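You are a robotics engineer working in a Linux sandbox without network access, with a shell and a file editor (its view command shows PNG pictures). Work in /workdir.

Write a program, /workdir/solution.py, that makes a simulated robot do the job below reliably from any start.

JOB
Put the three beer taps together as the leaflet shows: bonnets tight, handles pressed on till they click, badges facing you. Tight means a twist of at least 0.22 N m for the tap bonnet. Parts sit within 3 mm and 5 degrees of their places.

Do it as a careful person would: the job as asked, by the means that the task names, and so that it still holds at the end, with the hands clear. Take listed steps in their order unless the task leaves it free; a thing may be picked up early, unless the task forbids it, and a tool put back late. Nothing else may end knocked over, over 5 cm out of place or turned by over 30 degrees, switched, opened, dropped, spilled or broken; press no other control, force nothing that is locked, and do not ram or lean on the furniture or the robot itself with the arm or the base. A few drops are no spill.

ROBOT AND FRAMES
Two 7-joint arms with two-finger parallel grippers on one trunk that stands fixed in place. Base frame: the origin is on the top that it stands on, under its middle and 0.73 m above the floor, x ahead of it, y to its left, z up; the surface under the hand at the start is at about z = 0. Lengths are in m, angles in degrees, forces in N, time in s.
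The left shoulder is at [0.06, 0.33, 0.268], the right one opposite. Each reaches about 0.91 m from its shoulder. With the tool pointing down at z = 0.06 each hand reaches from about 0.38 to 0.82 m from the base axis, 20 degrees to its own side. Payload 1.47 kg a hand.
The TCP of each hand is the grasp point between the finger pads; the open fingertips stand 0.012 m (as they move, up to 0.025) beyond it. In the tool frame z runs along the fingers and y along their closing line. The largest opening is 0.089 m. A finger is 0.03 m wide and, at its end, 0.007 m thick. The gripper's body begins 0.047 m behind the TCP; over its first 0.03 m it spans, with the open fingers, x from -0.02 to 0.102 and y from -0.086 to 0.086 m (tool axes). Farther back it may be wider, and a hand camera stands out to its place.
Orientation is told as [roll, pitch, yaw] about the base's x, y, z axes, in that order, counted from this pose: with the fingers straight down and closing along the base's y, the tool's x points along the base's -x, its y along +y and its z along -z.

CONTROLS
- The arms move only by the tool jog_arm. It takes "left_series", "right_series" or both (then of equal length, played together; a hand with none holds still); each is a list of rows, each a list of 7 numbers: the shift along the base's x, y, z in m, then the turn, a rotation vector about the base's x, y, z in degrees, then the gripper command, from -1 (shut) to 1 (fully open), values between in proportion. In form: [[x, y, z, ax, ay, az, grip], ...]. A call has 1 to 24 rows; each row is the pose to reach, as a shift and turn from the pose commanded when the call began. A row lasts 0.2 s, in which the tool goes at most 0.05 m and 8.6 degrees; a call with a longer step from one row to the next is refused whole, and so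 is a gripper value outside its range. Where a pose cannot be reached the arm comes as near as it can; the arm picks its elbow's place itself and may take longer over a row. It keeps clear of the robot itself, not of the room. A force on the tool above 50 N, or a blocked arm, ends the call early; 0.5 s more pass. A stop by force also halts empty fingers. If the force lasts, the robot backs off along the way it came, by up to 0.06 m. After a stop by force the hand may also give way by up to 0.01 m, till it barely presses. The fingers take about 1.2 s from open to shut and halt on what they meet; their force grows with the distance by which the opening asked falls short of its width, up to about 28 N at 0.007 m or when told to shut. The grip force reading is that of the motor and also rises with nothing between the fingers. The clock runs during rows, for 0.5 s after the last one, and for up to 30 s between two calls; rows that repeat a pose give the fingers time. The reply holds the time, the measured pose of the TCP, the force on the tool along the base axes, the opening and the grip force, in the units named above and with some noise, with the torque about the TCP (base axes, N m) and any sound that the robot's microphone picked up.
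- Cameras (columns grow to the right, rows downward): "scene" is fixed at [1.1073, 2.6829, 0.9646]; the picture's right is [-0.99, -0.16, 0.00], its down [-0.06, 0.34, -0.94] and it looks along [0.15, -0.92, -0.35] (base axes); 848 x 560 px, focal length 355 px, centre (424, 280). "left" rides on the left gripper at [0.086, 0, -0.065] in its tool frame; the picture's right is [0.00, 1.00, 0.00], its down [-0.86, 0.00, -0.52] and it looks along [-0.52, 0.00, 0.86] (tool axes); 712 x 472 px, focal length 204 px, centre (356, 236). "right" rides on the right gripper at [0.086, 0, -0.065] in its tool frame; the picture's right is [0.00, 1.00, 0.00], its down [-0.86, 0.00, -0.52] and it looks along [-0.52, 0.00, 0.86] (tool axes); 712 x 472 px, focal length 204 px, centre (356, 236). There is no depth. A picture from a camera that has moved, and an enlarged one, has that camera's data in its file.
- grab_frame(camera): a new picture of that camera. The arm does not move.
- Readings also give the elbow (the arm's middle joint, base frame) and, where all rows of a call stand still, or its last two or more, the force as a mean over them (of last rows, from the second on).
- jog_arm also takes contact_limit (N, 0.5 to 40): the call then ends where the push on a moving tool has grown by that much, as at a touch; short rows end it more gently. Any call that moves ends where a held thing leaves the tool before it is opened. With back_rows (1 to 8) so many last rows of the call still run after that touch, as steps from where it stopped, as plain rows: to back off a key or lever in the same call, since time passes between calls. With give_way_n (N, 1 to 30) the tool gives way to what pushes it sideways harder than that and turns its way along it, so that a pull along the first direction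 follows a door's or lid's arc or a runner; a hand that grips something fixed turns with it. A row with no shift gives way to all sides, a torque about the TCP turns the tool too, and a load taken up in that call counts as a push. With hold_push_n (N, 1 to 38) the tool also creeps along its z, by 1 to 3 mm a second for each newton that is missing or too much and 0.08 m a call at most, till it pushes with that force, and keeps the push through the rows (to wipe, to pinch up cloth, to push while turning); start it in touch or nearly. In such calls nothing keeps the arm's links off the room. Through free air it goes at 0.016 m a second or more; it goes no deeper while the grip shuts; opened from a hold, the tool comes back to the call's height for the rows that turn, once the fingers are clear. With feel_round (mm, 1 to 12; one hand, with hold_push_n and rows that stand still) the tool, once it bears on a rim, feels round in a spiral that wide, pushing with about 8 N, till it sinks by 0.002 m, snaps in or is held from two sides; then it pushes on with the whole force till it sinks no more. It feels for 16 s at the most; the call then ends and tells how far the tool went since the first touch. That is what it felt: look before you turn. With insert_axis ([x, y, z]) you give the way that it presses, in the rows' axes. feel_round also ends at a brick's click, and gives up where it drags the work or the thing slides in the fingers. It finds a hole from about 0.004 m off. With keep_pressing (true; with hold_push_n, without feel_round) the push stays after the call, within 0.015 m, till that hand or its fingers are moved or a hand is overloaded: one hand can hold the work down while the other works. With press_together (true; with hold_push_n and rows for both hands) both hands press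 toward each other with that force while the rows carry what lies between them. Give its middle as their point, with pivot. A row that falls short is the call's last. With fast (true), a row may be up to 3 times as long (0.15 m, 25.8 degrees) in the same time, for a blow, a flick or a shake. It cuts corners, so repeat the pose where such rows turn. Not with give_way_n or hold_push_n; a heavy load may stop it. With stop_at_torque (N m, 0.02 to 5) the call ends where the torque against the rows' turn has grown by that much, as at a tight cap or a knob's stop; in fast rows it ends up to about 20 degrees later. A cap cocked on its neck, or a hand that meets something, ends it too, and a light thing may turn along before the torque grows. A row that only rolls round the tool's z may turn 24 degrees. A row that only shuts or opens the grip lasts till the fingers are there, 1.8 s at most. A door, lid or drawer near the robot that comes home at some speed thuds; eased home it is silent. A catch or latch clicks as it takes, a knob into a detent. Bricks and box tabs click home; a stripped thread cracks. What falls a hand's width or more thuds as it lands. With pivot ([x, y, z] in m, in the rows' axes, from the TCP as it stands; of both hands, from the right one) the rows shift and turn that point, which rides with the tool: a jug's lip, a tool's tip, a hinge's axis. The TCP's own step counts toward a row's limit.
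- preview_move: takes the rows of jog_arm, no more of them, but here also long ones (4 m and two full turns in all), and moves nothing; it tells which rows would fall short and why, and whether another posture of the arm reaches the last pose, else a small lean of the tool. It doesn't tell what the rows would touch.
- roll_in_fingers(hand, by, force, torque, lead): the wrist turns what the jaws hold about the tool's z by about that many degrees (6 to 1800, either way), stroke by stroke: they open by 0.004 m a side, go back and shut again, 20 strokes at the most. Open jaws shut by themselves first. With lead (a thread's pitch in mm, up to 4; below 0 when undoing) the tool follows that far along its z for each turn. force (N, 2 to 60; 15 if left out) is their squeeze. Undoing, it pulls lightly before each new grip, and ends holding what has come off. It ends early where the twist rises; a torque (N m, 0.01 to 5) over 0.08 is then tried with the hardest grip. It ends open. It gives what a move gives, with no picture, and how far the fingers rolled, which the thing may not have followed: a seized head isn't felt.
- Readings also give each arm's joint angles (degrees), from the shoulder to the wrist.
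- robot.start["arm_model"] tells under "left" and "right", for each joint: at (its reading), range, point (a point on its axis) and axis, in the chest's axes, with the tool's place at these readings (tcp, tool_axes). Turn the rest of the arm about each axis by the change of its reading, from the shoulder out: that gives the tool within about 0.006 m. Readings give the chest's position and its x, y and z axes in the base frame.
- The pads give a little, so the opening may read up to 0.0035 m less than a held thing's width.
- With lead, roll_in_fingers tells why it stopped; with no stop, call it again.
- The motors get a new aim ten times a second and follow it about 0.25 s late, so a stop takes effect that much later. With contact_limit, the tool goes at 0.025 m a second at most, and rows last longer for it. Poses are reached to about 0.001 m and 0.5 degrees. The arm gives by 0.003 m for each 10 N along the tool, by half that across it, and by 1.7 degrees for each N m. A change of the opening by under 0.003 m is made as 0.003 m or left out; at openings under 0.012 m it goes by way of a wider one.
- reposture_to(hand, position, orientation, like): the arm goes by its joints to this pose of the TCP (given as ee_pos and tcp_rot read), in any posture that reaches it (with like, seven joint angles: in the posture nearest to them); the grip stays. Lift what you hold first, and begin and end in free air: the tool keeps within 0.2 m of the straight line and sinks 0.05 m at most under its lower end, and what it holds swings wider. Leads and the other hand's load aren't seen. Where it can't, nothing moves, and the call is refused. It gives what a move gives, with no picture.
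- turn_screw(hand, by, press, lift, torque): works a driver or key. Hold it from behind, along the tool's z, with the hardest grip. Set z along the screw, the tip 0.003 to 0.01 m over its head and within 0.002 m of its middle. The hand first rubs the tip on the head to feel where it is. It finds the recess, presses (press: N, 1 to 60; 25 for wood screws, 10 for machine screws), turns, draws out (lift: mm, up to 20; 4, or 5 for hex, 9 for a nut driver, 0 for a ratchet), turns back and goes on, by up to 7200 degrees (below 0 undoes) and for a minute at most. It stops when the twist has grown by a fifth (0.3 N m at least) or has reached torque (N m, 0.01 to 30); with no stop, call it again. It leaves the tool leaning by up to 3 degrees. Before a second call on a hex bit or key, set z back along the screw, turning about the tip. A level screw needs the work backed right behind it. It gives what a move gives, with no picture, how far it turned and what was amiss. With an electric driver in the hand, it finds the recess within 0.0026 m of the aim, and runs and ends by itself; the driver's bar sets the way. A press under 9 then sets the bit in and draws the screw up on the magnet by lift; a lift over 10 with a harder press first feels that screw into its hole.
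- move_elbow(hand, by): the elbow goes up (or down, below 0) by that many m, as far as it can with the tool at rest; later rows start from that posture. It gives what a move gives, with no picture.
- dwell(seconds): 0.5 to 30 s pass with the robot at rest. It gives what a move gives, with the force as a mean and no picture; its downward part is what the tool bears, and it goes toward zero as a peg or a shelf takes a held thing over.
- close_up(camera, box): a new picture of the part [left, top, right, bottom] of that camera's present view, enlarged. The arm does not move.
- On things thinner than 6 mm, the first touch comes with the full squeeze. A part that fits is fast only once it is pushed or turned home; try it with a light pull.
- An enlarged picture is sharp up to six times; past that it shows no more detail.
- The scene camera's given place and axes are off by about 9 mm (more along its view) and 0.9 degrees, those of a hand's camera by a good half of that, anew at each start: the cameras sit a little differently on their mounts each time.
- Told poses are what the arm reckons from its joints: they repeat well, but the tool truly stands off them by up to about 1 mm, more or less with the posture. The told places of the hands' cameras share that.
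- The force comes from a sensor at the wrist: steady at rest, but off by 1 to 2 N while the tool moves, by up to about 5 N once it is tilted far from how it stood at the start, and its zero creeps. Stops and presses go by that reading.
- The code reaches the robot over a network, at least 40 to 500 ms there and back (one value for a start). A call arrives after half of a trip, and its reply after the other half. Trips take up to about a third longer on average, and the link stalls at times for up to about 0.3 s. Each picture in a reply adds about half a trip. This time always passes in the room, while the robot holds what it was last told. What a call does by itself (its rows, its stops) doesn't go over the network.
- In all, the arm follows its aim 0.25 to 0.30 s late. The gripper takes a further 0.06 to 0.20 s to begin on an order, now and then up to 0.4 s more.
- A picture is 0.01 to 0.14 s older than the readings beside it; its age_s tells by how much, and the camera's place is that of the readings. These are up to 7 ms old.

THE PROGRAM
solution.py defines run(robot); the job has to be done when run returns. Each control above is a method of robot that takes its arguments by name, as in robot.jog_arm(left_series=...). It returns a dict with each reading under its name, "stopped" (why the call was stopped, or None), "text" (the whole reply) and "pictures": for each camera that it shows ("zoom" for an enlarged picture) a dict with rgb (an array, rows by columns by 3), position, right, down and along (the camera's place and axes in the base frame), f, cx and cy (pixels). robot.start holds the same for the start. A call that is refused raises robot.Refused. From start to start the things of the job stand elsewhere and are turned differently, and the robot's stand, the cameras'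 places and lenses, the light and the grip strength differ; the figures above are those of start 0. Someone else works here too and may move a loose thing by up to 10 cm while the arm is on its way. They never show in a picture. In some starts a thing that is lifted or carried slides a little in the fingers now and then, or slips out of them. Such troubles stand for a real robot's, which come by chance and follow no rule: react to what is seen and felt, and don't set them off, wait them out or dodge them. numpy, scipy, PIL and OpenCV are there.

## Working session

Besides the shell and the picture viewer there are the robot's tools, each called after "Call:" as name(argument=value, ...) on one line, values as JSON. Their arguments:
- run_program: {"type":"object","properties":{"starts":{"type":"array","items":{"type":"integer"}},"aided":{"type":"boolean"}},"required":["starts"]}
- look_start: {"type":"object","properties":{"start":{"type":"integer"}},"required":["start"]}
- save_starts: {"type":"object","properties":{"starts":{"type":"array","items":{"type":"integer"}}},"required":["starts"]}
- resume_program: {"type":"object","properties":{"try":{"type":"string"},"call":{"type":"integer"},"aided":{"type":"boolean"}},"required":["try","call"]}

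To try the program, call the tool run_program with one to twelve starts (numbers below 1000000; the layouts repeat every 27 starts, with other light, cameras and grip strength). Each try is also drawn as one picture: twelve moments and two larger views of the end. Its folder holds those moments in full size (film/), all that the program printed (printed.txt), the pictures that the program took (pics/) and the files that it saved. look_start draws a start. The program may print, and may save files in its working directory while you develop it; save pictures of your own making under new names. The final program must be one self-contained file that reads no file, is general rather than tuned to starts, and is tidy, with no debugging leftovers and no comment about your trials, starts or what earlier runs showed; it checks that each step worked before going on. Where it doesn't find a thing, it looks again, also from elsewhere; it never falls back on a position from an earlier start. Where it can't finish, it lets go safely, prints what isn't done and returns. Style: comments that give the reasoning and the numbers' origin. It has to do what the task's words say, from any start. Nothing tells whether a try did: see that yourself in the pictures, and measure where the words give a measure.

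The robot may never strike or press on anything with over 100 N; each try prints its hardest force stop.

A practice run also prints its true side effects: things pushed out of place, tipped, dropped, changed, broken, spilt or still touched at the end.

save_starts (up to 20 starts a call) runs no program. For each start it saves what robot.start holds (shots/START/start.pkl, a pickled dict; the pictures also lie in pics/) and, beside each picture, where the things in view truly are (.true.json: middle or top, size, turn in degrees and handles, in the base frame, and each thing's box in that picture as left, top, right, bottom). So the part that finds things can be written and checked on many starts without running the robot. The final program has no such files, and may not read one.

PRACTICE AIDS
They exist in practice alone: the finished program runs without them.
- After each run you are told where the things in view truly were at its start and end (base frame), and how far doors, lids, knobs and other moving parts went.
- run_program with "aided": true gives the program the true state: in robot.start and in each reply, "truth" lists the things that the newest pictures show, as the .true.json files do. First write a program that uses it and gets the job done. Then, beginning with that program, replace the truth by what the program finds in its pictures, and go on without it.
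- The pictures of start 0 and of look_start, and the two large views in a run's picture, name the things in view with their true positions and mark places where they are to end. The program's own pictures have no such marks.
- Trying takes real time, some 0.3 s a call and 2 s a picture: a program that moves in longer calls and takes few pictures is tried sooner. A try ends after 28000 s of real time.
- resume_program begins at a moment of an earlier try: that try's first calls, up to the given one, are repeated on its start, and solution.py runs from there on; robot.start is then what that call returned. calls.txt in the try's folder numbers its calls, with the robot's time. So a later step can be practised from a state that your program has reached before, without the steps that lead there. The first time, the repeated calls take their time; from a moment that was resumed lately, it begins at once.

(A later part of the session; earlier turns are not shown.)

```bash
        self.missing = False    # a part has gone astray and is yet to be searched for
        self.taken_at = None    # the grasp with which the held part was taken

    # ---- the first look ----

    def calibrate(self, shots):
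        self.hand.mount = find_mount(shots)
        print('mount', self.hand.mount.place * 1000, turn_between(np.eye(3), self.hand.mount.axes))  #dbg
        for shot in shots:
            shot.correct(self.hand.mount)

    def survey(self):
        """Calibrate the camera, and find the font, the parts and the taps' colours."""
        hand = self.hand
        for views in VIEWS:
            for *place, yaw, lean in views:
                hand.untwist()
                hand.go(Stance(place, yaw, lean), 0.045)
                self.views.append((hand.stance, hand.look()))
            self.latest = [shot for _, shot in self.views]
            self.calibrate(self.latest)
            font = find_font(self.latest, *WORK_AREA)
            if font:
                break
        else:
            raise Trouble('the font was not found')
        self.space.fixed = font_surface(font)
        self.front = wrapped(heading(font.axes[:, 0]) - 180, outward(font.place))
        self.take_stock(self.latest + self.measure_taps(font), *WORK_AREA, [BOARD])
        self.space.fixed = np.vstack([self.space.fixed, *map(stand_surface, self.space.loose)])
        self.read_leaflet(font)

    def measure_taps(self, font):
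        """Measure rims and sockets from close by; gives the wide pictures taken on the way."""
        hand = self.hand
        near, wide = [], []
        # The same yaws as in placing, so that what is left of the camera's error is the same too.
        for x, y, z, swing, lean in ((-0.03, 0.05, 0.2, -60, 0), (-0.02, 0.06, 0.2, 0, 0),
                                     (-0.02, -0.06, 0.2, 0, 0), (0.08, 0, 0.2, 0, 20),
                                     (-0.03, -0.05, 0.22, 90, 0), (-0.1, 0, 0.23, 90, 0)):
            self.space.travel(Stance(font.outer([x, y, z]), self.front + swing, lean))
            near.append((swing, hand.look(font.outer([-SOCKET_BACK / 2, 0, RIM]), 0.11)))
            if swing == 0:
                wide.append(hand.look())
        self.calibrate(self.latest + wide + [shot for _, shot in near])
        for name, y in (('left', -PITCH), ('middle', 0), ('right', PITCH)):
            rim, _ = refined([shot for swing, shot in near if swing == 0], 'rim',
                             font @ Pose([0, y, RIM]))
            socket = Pose(rim.place + font.axes @ [-SOCKET_BACK, 0, SOCKET_TOP - RIM], font.axes)
            socket, _ = refined([shot for swing, shot in near if swing >= 0], 'socket', socket, FINE)
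            print('tap', rim.place * 1000, socket.place * 1000)  #dbg
            self.taps.append(Tap(name, rim.place, Pose(socket.place, font.axes)))
        return wide

    def read_leaflet(self, font):
        for x, y, lean in ((-0.07, 0.06, 15), (-0.08, 0.13, 10), (-0.04, 0, 25), (-0.06, -0.05, 15)):
            with contextlib.suppress(Trouble):
                self.space.travel(Stance(font.outer([x, y, 0.24]), self.front, lean))
                shot = self.hand.look(font.outer([-0.17, y + 0.02, 0.07]), 0.1)
                colours = read_colours(shot, font)
                print('colours', colours)  #dbg
                if colours:
                    for tap, colour in zip(self.taps, colours):
                        tap.colour = colour
                    return

    def take_stock(self, shots, middle, half, floors):
        """Replace what was known of the loose parts in an area by what the pictures show."""
        def within(part):
            return (abs(part.pose.place[:2] - middle) < half).all()

        found = [part for kind in FITS
                 for colour in (COLOURS if kind in ('handle', 'badge') else [None])
                 for part in find_parts(shots, kind, colour, middle, half, floors)]
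        self.space.loose = ([part for part in self.space.loose if not within(part)]
                            + [part for part in found if within(part)])
        print('stock', len(self.space.loose), [(p.kind[:3], *map(int, p.pose.place * 1000)) for p in found])  #dbg

    # ---- finding a part ----

    def stock(self, kind, colour):
        return [part for part in self.space.loose if (part.kind, part.colour) == (kind, colour)]

    def scan(self, middle):
        """Take stock anew within 0.13 m of a point: a thing may have been moved by 0.1 m."""
        target, shots = np.r_[middle[:2], 0.03], []
        for swing, side in ((40, 0.06), (0, 0), (-40, -0.06)):
            self.space.travel(self.space.viewpoint(target, outward(target) + swing, 0, 0.26, side))
            shots.append(self.hand.look(target, 0.19))
        self.take_stock(shots, target[:2], (0.13, 0.13), (0, BOARD))

    def identify(self, kind, colour, spot):
        """Look closely for a part that rests in any way at a spot; gives whether it is new."""
        shots = self.space.look_round(spot, 0.035 + 0.5 * SHAPES[kind].height)
        if len(shots) < 2:
            return False
        pose, support = find_fallen(shots, kind, spot)
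        part = Part(kind, colour, pose)
        hue = colour or {'seal': 'red', 'collar': 'brass'}.get(kind)
        coloured = filled(shots, hue, (part.surface() + part.middle()) / 2).mean() if hue else 1
        print('identify', kind, spot * 1000, part.middle() * 1000, 'tilt %.0f head %.0f support %.2f colour %.2f' % (pose.tilt(), heading(pose.axes[:, 2]), support, coloured), len(shots))  #dbg
        DEV(self, 'identify', part, (shots, spot))  #dbg
        # With all poses free to try, other things show up to 40 % of a part's edges by chance.
        if support < 0.43 or coloured < 0.15 or any(
                norm(other.middle() - part.middle()) < 0.012 for other in self.space.loose):
            return False
        self.space.loose.append(part)
        return True

    def search(self, kind, colour):
        """Look for a stray part where the counter has changed since the first look."""
        self.hand.grip(FULL_OPENING)
        self.latest = []
        for stance, _ in self.views:
            self.space.travel(stance)
            self.latest.append(self.hand.look())
        grid = level_grid(*COUNTER, 0.014, 0.002)
        first = [shot for _, shot in self.views]
        known = [part.surface() for part in self.gone + self.space.mounted]
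        DEV(self, 'search', None, (first, self.latest, known))  #dbg
        # It may have come to lie just where another part stood, so such places come next.
        tried = []
        for explained, count in ((known, 3), ([], 8)):
            for spot, change in peaks(grid, changes(first, self.latest, grid, explained), 0.04, count):
                print('   spot', spot * 1000, '%.1f' % change)  #dbg
                if all(norm(spot - other) > 0.015 for other in tried):
                    tried.append(spot)
                    if self.identify(kind, colour, spot):
                        return

    def locate(self, kind, colour):
        """Find a loose part of this kind, stand it up if need be, and measure it from close by."""
        space = self.space
        areas = [(x, y) for x in (0.28, 0.4) for y in (0.33, 0.87, 0.6)]
        searched = False
        for _ in range(16):
            known = self.stock(kind, colour)
            if self.missing or not (known or searched):
                self.search(kind, colour)
                self.missing, searched = False, True
            elif known:
                # A fallen part first; else the furthest, which leaves room for the near ones.
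                part = max(known, key=lambda p: (p.pose.tilt() > 6,
                                                 norm(p.pose.place[:2] - SHOULDER[:2])))
                if part.pose.tilt() > 6 or not standing_grasps(space, part):
                    self.turn_over(part)
                elif self.measure(part):
                    return part
                else:
                    self.gone.append(Part(kind, colour, part.pose))
                    self.scan(part.pose.place)
                    self.missing = len(self.stock(kind, colour)) < len(known)
            elif areas:
                self.scan(areas.pop(0))
        raise Trouble(f'no {kind} was found')

    def measure(self, part):
        """Measure an upright part from the side from which it is taken; False if it has gone."""
        grasp = standing_grasps(self.space, part)[0]
        shots = self.space.stereo(part.middle(), part.extent() + 0.008, grasp.yaw, grasp.lean)
        upright = turn(heading(part.pose.axes[:, 0]) * UP)
        pose, support = refined(shots, part.kind, Pose(part.pose.place, upright))
        print('located', part.kind, part.colour, pose.place * 1000, 'moved', (pose.place - part.pose.place) * 1000, '%.2f' % support)  #dbg
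        if support < LEAST_SUPPORT or norm(pose.place - part.pose.place) > 0.008:
            return False
        part.pose = pose
        return True

    def shows_print(self, pose, swing):
        """Look at the x side of an upright badge, from swing degrees off its axis."""
        middle = pose.outer(SHAPES['badge'].middle * UP)
        yaw = wrapped(heading(pose.axes[:, 0]) + 180 + swing, outward(middle))
        self.space.travel(self.space.viewpoint(middle, yaw, 20, 0.17))
        return printed(self.hand.look(middle, 0.045), pose)

    def find_front(self, badge):
        """Turn a badge's frame so that its x is the way that the print faces."""
        back = badge.pose @ Pose(np.zeros(3), turn(180 * UP))
        for pose, swing in ((badge.pose, 0), (back, 50), (badge.pose, 40), (back, -50)):
            with contextlib.suppress(Trouble):
                if self.shows_print(pose, swing):
                    badge.pose = pose
                    return
        raise Trouble('the print on the badge was not seen')

    # ---- taking and setting down ----

    def take(self, part, grasp, width, opening):
        """Close the fingers on a loose part, coming in along them."""
        hand, space = self.hand, self.space
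        # The approach starts where the fingertips are 0.018 m short of the part.
        above = grasp.backed(fingertip(width) - grasp.inner(part.surface())[:, 2].min() + 0.018
                             if part.pose.tilt() < 6 else 0.045)
        hand.grip(opening)
        space.travel(above)
        # Someone may have moved it since it was measured.
        pose, support = fit_edges([hand.look(part.middle(), part.extent())], part.shape,
                                  lambda x: part.pose.shifted([*x, 0]), [0.002] * 2,
                                  (0.003, 0.0015, 0.001))
        print('last look', part.kind, (pose.place - part.pose.place) * 1000, '%.2f' % support)  #dbg
        if support < 0.25 or norm(pose.place - part.pose.place) > 0.004:
            self.forget(part)
            raise Trouble(f'the {part.kind} is no longer where it was')
        if hand.move(grasp.shifted(0.002 * UP), contact_limit=4):
            print('touch', hand.pose.place - grasp.place, hand.push())  #dbg
            self.felt += [hand.pose.outer([x, y * (opening + 0.007), fingertip(opening)])
                          for x in (-0.012, 0, 0.012) for y in (-0.5, 0.5)]
            hand.go(above)
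            self.forget(part)
            raise Trouble(f'the fingers met something on their way to the {part.kind}')
        hand.settle(grasp)
        held = hand.pose.inverse() @ part.pose
        # The rubber seal gets less than the full squeeze, so that it stays round.
        hand.grip(0.016 if part.kind == 'seal' else 0)
        print('grip', part.kind, 'yaw %.0f lean %.0f' % (grasp.yaw, grasp.lean), hand.width, hand.reply['left_grip_force'], hand.force, hand.reply['left_joint angles'])  #dbg
        if abs(hand.width - width) > 0.003:
            hand.grip(opening)
            hand.go(above)
            self.forget(part)
            raise Trouble(f'the fingers did not close on the {part.kind}')
        # Closing has brought the part midway between the fingers, and flat against them.
        axis = held.axes[:, 2]
        askew = turn(np.degrees(np.cross(axis, unit(axis * [1, 0, 1]))))
        space.held = Part(part.kind, part.colour, Pose(held.place * [1, 0, 1], askew @ held.axes))
        space.loose.remove(part)
        self.gone.append(part)
        self.taken_at, hand.holds = grasp, hand.width

    def forget(self, part):
        """A fallen part has to be searched for anew; an upright one is measured again anyway."""
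        if part.pose.tilt() > 6:
            self.space.loose.remove(part)
            self.missing = True

    def pick(self, kind, colour):
        hand, fit = self.hand, FITS[kind]
        hand.grip(fit.opening)
        part = self.locate(kind, colour)
        if kind == 'badge':
            self.find_front(part)
        for grasp in standing_grasps(self.space, part)[:8]:
            if hand.reaches([grasp.backed(0.04), grasp]):
                self.take(part, grasp, fit.width, fit.opening)
                # Slowly and straight up, till it is off its peg or out of its ring.
                hand.go(grasp.shifted(0.03 * UP), 0.006)
                return
        raise Trouble(f'the {kind} cannot be reached')

    def set_down(self, stance):
        """Lower the held part by touch to about this stance, let go, and draw back."""
        hand, space = self.hand, self.space
        space.travel(stance.shifted(0.035 * UP))
        hand.tare()
        hand.move(stance.shifted(-0.004 * UP), contact_limit=3)
        print('set down', (hand.pose.place - stance.place) * 1000, hand.push(), hand.reply['left_joint angles'])  #dbg
        hand.ease_off()
        part = Part(space.held.kind, space.held.colour, hand.pose @ space.held.pose)
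        space.held = None
        hand.grip(hand.width + 0.016)
        hand.go(hand.stance.backed(0.05), 0.01)
        return part

    def plain_spots(self):
        """Places on the counter or on a board with no edge nearby, the roomiest first."""
        grid = level_grid((0.3, 0.56), (0.12, 0.46), 0, 0.002)
        plain = ~flat_edges(self.latest, grid)
        room = 0.002 * cv2.distanceTransform(plain.astype(np.uint8), cv2.DIST_L2, 5)
        return [spot for spot, radius in peaks(grid, room, 0.025, 120) if radius > 0.02]

    def turn_over(self, part):
        """Take a fallen part and set it down on a plain spot, up to a quarter turn nearer upright."""
        hand, space, width = self.hand, self.space, 2 * part.shape.radius
        hand.park_other()
        grid = level_grid(part.middle()[:2], (0.15, 0.15), BOARD, 0.002)
        edges = grid[flat_edges([shot for _, shot in self.views], grid)]
        ways = turning_grasps(space, part, np.vstack([edges, *self.felt]))
        for grasp, lean, quarters in ways[:8]:
            if hand.reaches([grasp.backed(0.045), grasp]):
                break
        else:
            raise Trouble(f'the fallen {part.kind} cannot be reached')
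        print('turn over', part.kind, 'tilt %.0f' % part.pose.tilt(), 'yaw %.0f lean %.0f -> %.0f' % (grasp.yaw, grasp.lean, lean), quarters, len(ways))  #dbg
        self.take(part, grasp, width, width + 0.014)
        hand.go(grasp.shifted(0.012 * UP), 0.006)
        # Unless it stands upright next, the spot must also allow the next quarter turn.
        leans = [lean] + [LEAN_BACK, -10, LEAN_FORWARD] * abs(np.sign(quarters))
        spot, yaw = turning_place(space, self.plain_spots(), leans, width + 0.016)
        turned = Stance(np.zeros(3), yaw, lean).outer(space.held.surface())
        under = np.r_[turned[:, :2].mean(axis=0), turned[:, 2].min()]
        print('bench', spot * 1000, yaw)  #dbg
        lying = self.set_down(Stance(spot - under, yaw, lean))
        # Till it has been seen, the hand keeps clear of where it was left.
        self.gone.append(lying)
        self.missing = not self.identify(part.kind, part.colour, lying.middle())

    # ---- putting on ----

    def measure_hold(self):
        """Look at the part in the fingers, where it may have slid."""
        hand, held = self.hand, self.space.held
        tool, axis = hand.pose, held.pose.axes[:, 2]
        shot = hand.look(tool.outer(held.middle() - 0.1 * held.shape.height * axis), held.extent())
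        if held.kind in ('handle', 'badge'):
            # Their round outlines tell little across the axis, but show a slide along it.
            fits = [fit_edges([shot], held.shape,
                              lambda x, s=slid: tool @ held.pose.shifted((x[0] - s) * axis),
                              [0.003], (0.003, 0.0015, 0.001)) for slid in (0, 0.005, 0.01, 0.015)]
            pose, support = max(fits, key=lambda fit: fit[1])
            sure = support > fits[0][1] + 0.05
        else:
            # It can only turn about the line along which the fingers close.
            pivot = held.pose.outer(0.058 * UP) if held.kind == 'piston' else held.middle()

            def posed(x):
                swing = turn([0, x[3], 0])
                return tool @ Pose(pivot + swing @ (held.pose.place - pivot) + x[:3],
                                   swing @ held.pose.axes)

            pose, support = fit_edges([shot], held.shape, posed, [0.001, 0.0005, 0.002, 2],
                                      (0.003, 0.0015, 0.001, 0.0007))
            sure = support > 0.6
        print('held', held.kind, 'shift', (tool.inner(pose.place) - held.pose.place) * 1000, '%.2f' % support, sure, hand.width)  #dbg
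        if sure:
            held.pose = tool.inverse() @ pose
        DEV(self, 'held', held)  #dbg

    def placing(self, foot):
        """The stance that stands the held part upright with its foot at this place."""
        held = self.space.held
        # A badge is held with its print on the tool's y side, which is to face the front.
        yaw = self.front + 90 * (held.kind == 'badge')
        lean = upright_lean(held.pose)
        return Stance(foot - Stance(foot, yaw, lean).axes @ held.pose.place, yaw, lean)

    def insert(self, mouth, seat):
        """Lower the held part into or over a mouth, on toward its seat while it goes freely."""
        hand, space = self.hand, self.space

        def entered():
            # On a rim the part reads up to 2 mm too deep, by the error of its hold.
            return mouth[2] - (hand.pose @ space.held.pose).place[2] > 0.003

        for spiral in (3, 5, 7):
            # High enough for a part that has slid down by a centimetre or two.
            space.travel(self.placing(mouth + 0.024 * UP))
            self.measure_hold()
            hand.settle(self.placing(mouth + 0.012 * UP))
            hand.tare()
            hand.move(self.placing(seat), contact_limit=3.5)
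            print('down', space.held.kind, 'depth %.1f of %.1f' % ((mouth[2] - (hand.pose @ space.held.pose).place[2]) * 1000, (mouth[2] - seat[2]) * 1000), hand.push())  #dbg
            if not entered():
                # A chamfer leads it in under a little more push.
                hand.press(self.placing(mouth - 0.005 * UP).place[2], 8)
            if not entered():
                hand.ease_off()
                hand.feel_round(spiral)
                print('FELT', (hand.pose.place - self.placing(mouth).place) * 1000, hand.push(), hand.reply['stopped'] is None)  #dbg
            if entered():
                return
            hand.move(hand.stance.shifted(0.02 * UP))
        raise Trouble(f'the {space.held.kind} did not go on')

    def place(self, tap, part):
        """Put the held part on its tap, push it home and let go."""
        hand, kind = self.hand, part.kind
        self.insert(tap.mouth(kind), part.pose.place)
        home = self.placing(part.pose.place).place[2]
        if kind == 'bonnet':
            hand.press(home, 5)  # onto the start of its thread
        elif kind == 'handle':
            hand.press(home - 0.006, FULL_PUSH)
        elif kind == 'piston':
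            hand.press(home - 0.003, FULL_PUSH, home + 0.002)
        else:
            hand.press(home - 0.003, 20, home + 0.0015)
        print('seated at', (hand.pose.place - self.placing(part.pose.place).place) * 1000, hand.push(), hand.clicks)  #dbg
        hand.ease_off()
        self.space.held = None
        self.space.mounted.append(part)
        hand.grip(FITS[kind].opening)

    def rise(self, tap, part):
        """Go straight up till the fingertips are 0.02 m above the tap."""
        hand = self.hand
        top = max(tap.stem[2], part.surface()[:, 2].max())
        hand.go(hand.stance.shifted(max(top + 0.045 - hand.pose.place[2], 0) * UP), 0.015)

    def lower_onto(self, tap, part, stance, opening):
        """Bring the empty fingers straight down to a stance at a tap, or till they touch."""
        hand = self.hand
        hand.grip(opening)
        top = max(tap.stem[2], part.surface()[:, 2].max())
        above = stance.shifted((top + 0.05 - stance.place[2]) * UP)
        self.space.travel(above)
        hand.settle(above)
        hand.tare()
        return hand.move(stance, contact_limit=4)

    def screw(self, tap, undo=0):
        """Screw a bonnet tight, in strokes of the wrist; the open fingers are round it already.

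        With undo it is first backed off by that many strokes, to start its thread afresh.
        """
        hand, fit = self.hand, FITS['bonnet']
        # Joint 7 is then as far from its one end at a stroke's start as from the other at its end.
        start = Stance(tap.rim + 0.022 * UP, outward(tap.rim) + 80)
        end = Stance(start.place, start.yaw - 170)
        turned, snug = 0, False
        # The thread takes three turns, or seven strokes.
        for stroke in range(-undo, 14):
            hand.go(end if stroke < 0 else start)
            hand.tare()
            rest = hand.twist
            hand.grip(0)
            if abs(hand.width - fit.width) > 0.003:
                hand.grip(fit.opening)
                return False
            if stroke < 0:
                hand.jog(end.path_to(start.shifted(0.001 * UP), 1, 15))
            elif snug:
                # In small steps from a fresh grip, since the twist now rises 0.04 N m a degree.
                while hand.twist - rest < TIGHT and hand.stance.yaw > start.yaw - 40:
                    hand.jog([Stance(start.place, hand.stance.yaw - 2)])
                print('twist %.2f' % (hand.twist - rest), turned, start.yaw - hand.stance.yaw)  #dbg
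                snug = hand.twist - rest >= TIGHT
                if snug:
                    hand.ease_off()
                    hand.grip(fit.opening)
                    return True
            else:
                # A light push till the thread has taken; then the hand just follows its pitch.
                if turned < 300:
                    hand.press(start.place[2] - 0.006, 5)
                else:
                    hand.jog([start.shifted(-0.0012 * UP)])
                # A stop takes 0.25 s to act, so the last turn is made slowly.
                rows = hand.stance.path_to(Stance(hand.stance.place, end.yaw), 1,
                                           23 if turned < 800 else 9)
                snug = bool(hand.jog(rows, stop_at_torque=0.18))
                turned += start.yaw - hand.stance.yaw
            hand.ease_off()
            hand.grip(fit.opening)
        return False

    def inspect(self, tap, part):
        """Look at a part on its tap; gives its pose, or None if it is not there."""
        kind, home = part.kind, part.pose
        if kind == 'piston':
            kind, home = 'stem', Pose(tap.rim + STEM_TOP * UP)
        # A badge can lean by 4 degrees in its slot, about the slot's middle.
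        slot = home.outer(0.008 * UP)
        give = 3 if kind == 'badge' else 1e-6
        starts = [(rise, 0) for rise in (0, 0.005, 0.01, 0.016, 0.024)]
        starts += [(0, -3.5), (0, 3.5)] * (kind == 'badge')
        for swing, lean in ((0, 0), (-30, 15)):
            if kind in ('handle', 'badge'):
                yaw = self.front + (90 + swing) * (kind == 'badge') + swing * (kind == 'handle')
                shots = self.space.stereo(part.middle() + 0.01 * UP, 0.055, yaw, lean, 0.18)
            else:
                shots = self.space.stereo(tap.stem - 0.02 * UP, 0.04, self.front + swing, lean, 0.17)

            def fitted(rise, tilt):
                def posed(x):
                    swung = turn((tilt + x[3]) * home.axes[:, 1])
                    return Pose(slot + swung @ (home.place - slot) + x[:3] + rise * UP,
                                swung @ home.axes)
                return fit_edges(shots, SHAPES[kind], posed, [0.002, 0.002, 0.003, give], ROUGH)

            pose, support = max(itertools.starmap(fitted, starts), key=lambda fit: fit[1])
            print('check', kind, (pose.place - home.place) * 1000, 'tilt %.1f' % pose.tilt(), '%.2f' % support)  #dbg
            DEV(self, 'check', part, (shots, tap))  #dbg
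            if support > LEAST_SUPPORT:
                if part.kind not in ('handle', 'badge'):
                    # The stem moves a little as the parts go on; the next is aimed at it afresh.
                    stem, support = refined(shots, 'stem', pose if kind == 'stem' else Pose(tap.stem))
                    if support > 0.6:
                        tap.stem = stem.place
                return Pose(part.pose.place + pose.place - home.place, pose.axes)
        return None

    def push_home(self, tap, part, proud):
        """Press a part that stands proud with the fingertips; they straddle the stem if need be."""
        hand = self.hand
        opening = 0.013 if part.kind in ('seal', 'collar') else 0.0
        top = part.pose.outer((part.shape.height + fingertip(opening)) * UP)
        raised = Part(part.kind, part.colour, part.pose.shifted(max(proud, 0) * UP))
        self.lower_onto(tap, raised, Stance(top, self.front + 90 * (part.kind == 'badge')), opening)
        hand.press(top[2] - 0.004, FULL_PUSH)
        print('pushed home', (hand.pose.place - top) * 1000, hand.push(), hand.clicks)  #dbg

    def straighten(self, tap, badge):
        """Take a leaning badge again, stand it on its foot, and let go gently."""
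        hand, fit = self.hand, FITS['badge']
        grasp = Stance(badge.pose.outer((fit.grip_height + fingertip(fit.width)) * UP),
                       self.front + 90)
        if not self.lower_onto(tap, badge, grasp, fit.opening):
            hand.grip(0)
            hand.press(grasp.place[2] - 0.003, 6)
            hand.ease_off()
            hand.grip(0.013)
            hand.grip(fit.opening)

    def put_right(self, tap, part, seen):
        """Deal with a part that is on its tap but not yet home; gives whether it is now fast."""
        proud = seen.place[2] - part.pose.place[2]
        if part.kind == 'bonnet':
            grasp = Stance(tap.rim + 0.022 * UP, outward(tap.rim))
            if self.lower_onto(tap, part, grasp, FITS['bonnet'].opening):
                return False
            # One that sticks high up is cocked on its thread.
            return self.screw(tap, undo=3 * bool(proud > 0.002))
        if part.kind == 'badge' and proud < 0.002:
            self.straighten(tap, part)
        else:
            self.push_home(tap, part, proud)
        return True

    def regroup(self, part):
        """After trouble: let go of what is not held for sure, and get clear of the work."""
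        hand, space = self.hand, self.space
        if space.held and hand.lost_hold():
            foot = (hand.pose @ space.held.pose).place
            space.held = None
            if norm((foot - part.pose.place)[:2]) < 0.012:
                space.mounted.append(part)  # it may have dropped into its place: look there first
            else:
                self.missing = True
        if not space.held:
            hand.grip(min(max(hand.opening, hand.width + 0.014), FULL_OPENING))
        hand.move(hand.stance.shifted(np.clip(0.27 - hand.pose.place[2], 0, 0.04) * UP),
                  contact_limit=8)

    def mount(self, kind, tap):
        """Put one part on a tap and see that it is home; gives whether it is."""
        hand, space, part = self.hand, self.space, tap.part(kind)
        self.felt = []
        fast, mended = False, 0
        for _ in range(9):
            try:
                print('=====', kind, tap.name, hand.reply['time'])  #dbg
                DEV(self, 'mount', part, tap)  #dbg
                if part not in space.mounted:
                    if not space.held:
                        self.pick(kind, part.colour)
                    clicks = hand.clicks
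                    self.place(tap, part)
                    fast = self.screw(tap) if kind == 'bonnet' else (
                        kind != 'handle' or hand.clicks > clicks)
                    self.rise(tap, part)
                seen = self.inspect(tap, part)
                if seen is None:
                    space.mounted.remove(part)
                    self.missing = True
                    continue
                # The job allows 3 mm and 5 degrees. The first look leaves a millimetre for its
                # own error; what has been put right once need only be within the limits.
                off = norm(seen.outer(part.shape.height / 2 * UP) - part.middle())
                proud = seen.place[2] - part.pose.place[2]
                if fast and (off < 0.003 and seen.tilt() < 4.5 if mended or kind == 'bonnet'
                             else proud < 0.002 and seen.tilt() < 2):
                    return kind != 'badge' or any(self.shows_print(seen, s) for s in (35, -35))
                if mended == 3:
                    return False
                mended += 1
                fast = self.put_right(tap, part, seen)
                self.rise(tap, part)
            except Trouble as trouble:
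                print(f'{kind} of the {tap.name} tap: {trouble}')
                DEV(self, 'trouble', part)  #dbg
                self.regroup(part)
        return False

    # ---- the whole ----

    def put_back(self):
        """Return a part that could not be put on to where it was taken from."""
        if self.space.held:
            self.space.loose.append(self.set_down(self.taken_at))

    def work(self):
        self.survey()
        for before, kind in zip([None, *FITS], FITS):
            for tap in self.taps:
                if before and (before, tap.name) not in self.done:
                    continue
                if kind in ('handle', 'badge') and tap.colour is None:
                    print(f'The leaflet could not be read, so the {tap.name} {kind} is left off.')
                elif self.mount(kind, tap):
                    self.done.add((kind, tap.name))
                self.put_back()

    def finish(self):
        """Leave the hand empty and well above the work."""
        hand = self.hand
        with contextlib.suppress(Trouble, Blocked):
            self.put_back()
        with contextlib.suppress(Trouble, Blocked):
            if self.space.held:
                # There is no way back, so it is let go on whatever is right under it.
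                hand.move(hand.stance.shifted(-hand.pose.place[2] * UP), contact_limit=3)
                self.space.held = None
            hand.grip(min(hand.width + 0.02, FULL_OPENING))
            hand.go(hand.stance.shifted(max(0.32 - hand.pose.place[2], 0) * UP))


def run(robot):
    job = Job(robot)
    try:
        job.work()
    except (Trouble, Blocked) as trouble:
        print(f'Stopped: {trouble}')
    job.finish()
    undone = [f'{kind} of the {name} tap' for kind in FITS for name in ('left', 'middle', 'right')
              if (kind, name) not in job.done]
    print('Not done: ' + ', '.join(undone) if undone else 'All three taps are put together.')
E
rm dev/src/6_job.py
cat > dev/devtail.py <<'E'

# ---------------- development harness (not part of the final program) ----------------
import pickle, time as _time, traceback, os, copy
np.set_printoptions(precision=2, suppress=True, linewidth=250)
_LOG = []
def _things():
    for e in _LOG[::-1]:
        tr = e[2].get('truth')
        if tr: return tr['things'] if isinstance(tr, dict) else tr
    return []
def _plain(o):
    if isinstance(o, Shot): return dict(_c='Shot', **{k: _plain(v) for k, v in o.__dict__.items() if k not in ('soft', 'hidden')})
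    if isinstance(o, Part): return dict(_c='Part', kind=o.kind, colour=o.colour, pose=_plain(o.pose))
    if isinstance(o, (Pose, Tap)): return dict(_c=type(o).__name__, **{k: _plain(v) for k, v in o.__dict__.items()})
    if isinstance(o, (list, tuple)): return [_plain(v) for v in o]
    if isinstance(o, dict): return {k: _plain(v) for k, v in o.items()}
    return o
def _rich(o):
    if isinstance(o, list): return [_rich(v) for v in o]
    if isinstance(o, dict):
        d = {k: _rich(v) for k, v in o.items()}
        if '_c' not in d: return d
        c = globals()[d.pop('_c')]
        if c is Part: return Part(**d)
        x = c.__new__(c); x.__dict__.update(d)
        if c is Shot:
            x.soft = cv2.GaussianBlur(16 * np.sqrt(x.rgb.astype(np.float32) + 4), (0, 0), 0.7); x.hidden = x.covered(x.fingers)
        return x
    return o
def _save(name, o): pickle.dump(_plain(o), open(name + '.pkl', 'wb'))
def _ncalls(): return len([e for e in _LOG if e[0] != 'dev'])
def DEV(job, what, part, extra=None):
    n = _ncalls()
    if what == 'mount':
        if not os.path.exists('views.pkl'): _save('views', job.views)
        skip = ('hand', 'space', 'views', 'latest', 'robot', 'reply')
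        _LOG.append(('dev', dict(what=what, n=n, kind=part.kind, tap=extra.name, state=copy.deepcopy(_plain([{k: v for k, v in o.__dict__.items() if k not in skip} for o in (job, job.hand, job.space)]))), {}))
    elif what == 'trouble':
        job.hand.look()
        print('     at', job.hand.pose.place * 1000, job.hand.width, 'call', n)
        for t in _things():
            if part.kind in t['name']: print('     truth', t['name'], t['centre'], 'tilt', t['tilt'], 'yaw', t.get('yaw'))
    elif what == 'search': _save(f'search{n}', extra)
    elif what in ('identify', 'check'):
        near = [t for t in _things() if part.kind in t['name'] and norm(t['centre'] - part.middle()) < 0.06]
        if what == 'identify':
            _save(f'identify{n}', (*extra, part, near))
            for t in near: print('     truth', t['centre'], 'tilt', t['tilt'], 'yaw', t.get('yaw'))
        else: _LOG.append(('dev', dict(what=what, n=n, part=_plain(part), tap=copy.deepcopy(_plain(extra[1])), truth=near), {}))
    elif what == 'held':
        c = job.hand.pose.outer(part.middle())
        for t in _things():
            if part.kind in t['name'] and norm(t['centre'] - c) < 0.03: print('     truth-minus-belief', (t['centre'] - c) * 1000, 'tilt', t['tilt'])
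class _Spy:
    def __init__(s, r): s._r = r; s.start = r.start; s.Refused = r.Refused
    def __getattr__(s, name):
        def call(**kw):
            t = _time.time(); rep = getattr(s._r, name)(**kw); rep['real'] = _time.time() - t; rep['pics'] = list(rep.get('pictures', {}))
            _LOG.append((name, kw, {k: v for k, v in rep.items() if k != 'pictures'}))
            if name == 'jog_arm':
                if 'heard' in rep['text'] and 'snap' not in rep['text']: print('   HEARD', [l for l in rep['text'].split('\n') if 'heard' in l])
                if 'out of reach' in rep['text']: print('   SHORT', [l for l in rep['text'].split('\n') if 'out of reach' in l])
                if rep['left_elbow'][0] < -0.125 or abs(rep['left_joint angles'][2]) > 62 or rep['left_joint angles'][0] > 36: print('   ELBOW', rep['left_elbow'], rep['left_ee_pos'], rep['left_joint angles'])
            return rep
        return call
_run = run
def run(robot):
    t = _time.time()
    try: _run(_Spy(robot))
    except Exception: traceback.print_exc(file=__import__('sys').stdout)
    finally:
        pickle.dump(_LOG, open('log.pkl', 'wb'))
        print('real time %.0f' % (_time.time() - t)); print(' ' * 1500)
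E
python3 dev/build.py; python3 -m pyflakes solution.py 2>&1 | head; awk 'length>100 && !/#dbg/' dev/src/*.py | wc -l
```

```text
2021 lines
python3.13: No module named pyflakes
10
```

```bash
cd /workdir; ls; ls dev dev/src; wc -l dev/src/*.py dev/devtail.py; cat dev/build.py
```

```text
dev
pics
runs
shots
solution.py
start0
dev:
ba.py
base.py
build.py
devtail.py
exp.py
off.py
sheet.py
src
src_old
truth.py
vis.py

dev/src:
0_head.py
1_shapes.py
2_vision.py
3_find.py
4_hand.py
5_space.py
6_plan.py
7_job.py
    91 dev/src/0_head.py
   178 dev/src/1_shapes.py
   202 dev/src/2_vision.py
   262 dev/src/3_find.py
   290 dev/src/4_hand.py
   133 dev/src/5_space.py
   128 dev/src/6_plan.py
   664 dev/src/7_job.py
    73 dev/devtail.py
  2021 total
import sys,glob
src=''.join(open(f).read() for f in sorted(glob.glob('/workdir/dev/src/*.py')))
if 'final' in sys.argv:
    src=''.join(l for l in src.splitlines(True) if not l.rstrip().endswith('#dbg'))
else:
    src+=open('/workdir/dev/devtail.py').read()
    for a in sys.argv[1:]: src+=open(a).read()
compile(src,'solution.py','exec'); open('/workdir/solution.py','w').write(src); print(len(src.splitlines()),'lines')
```

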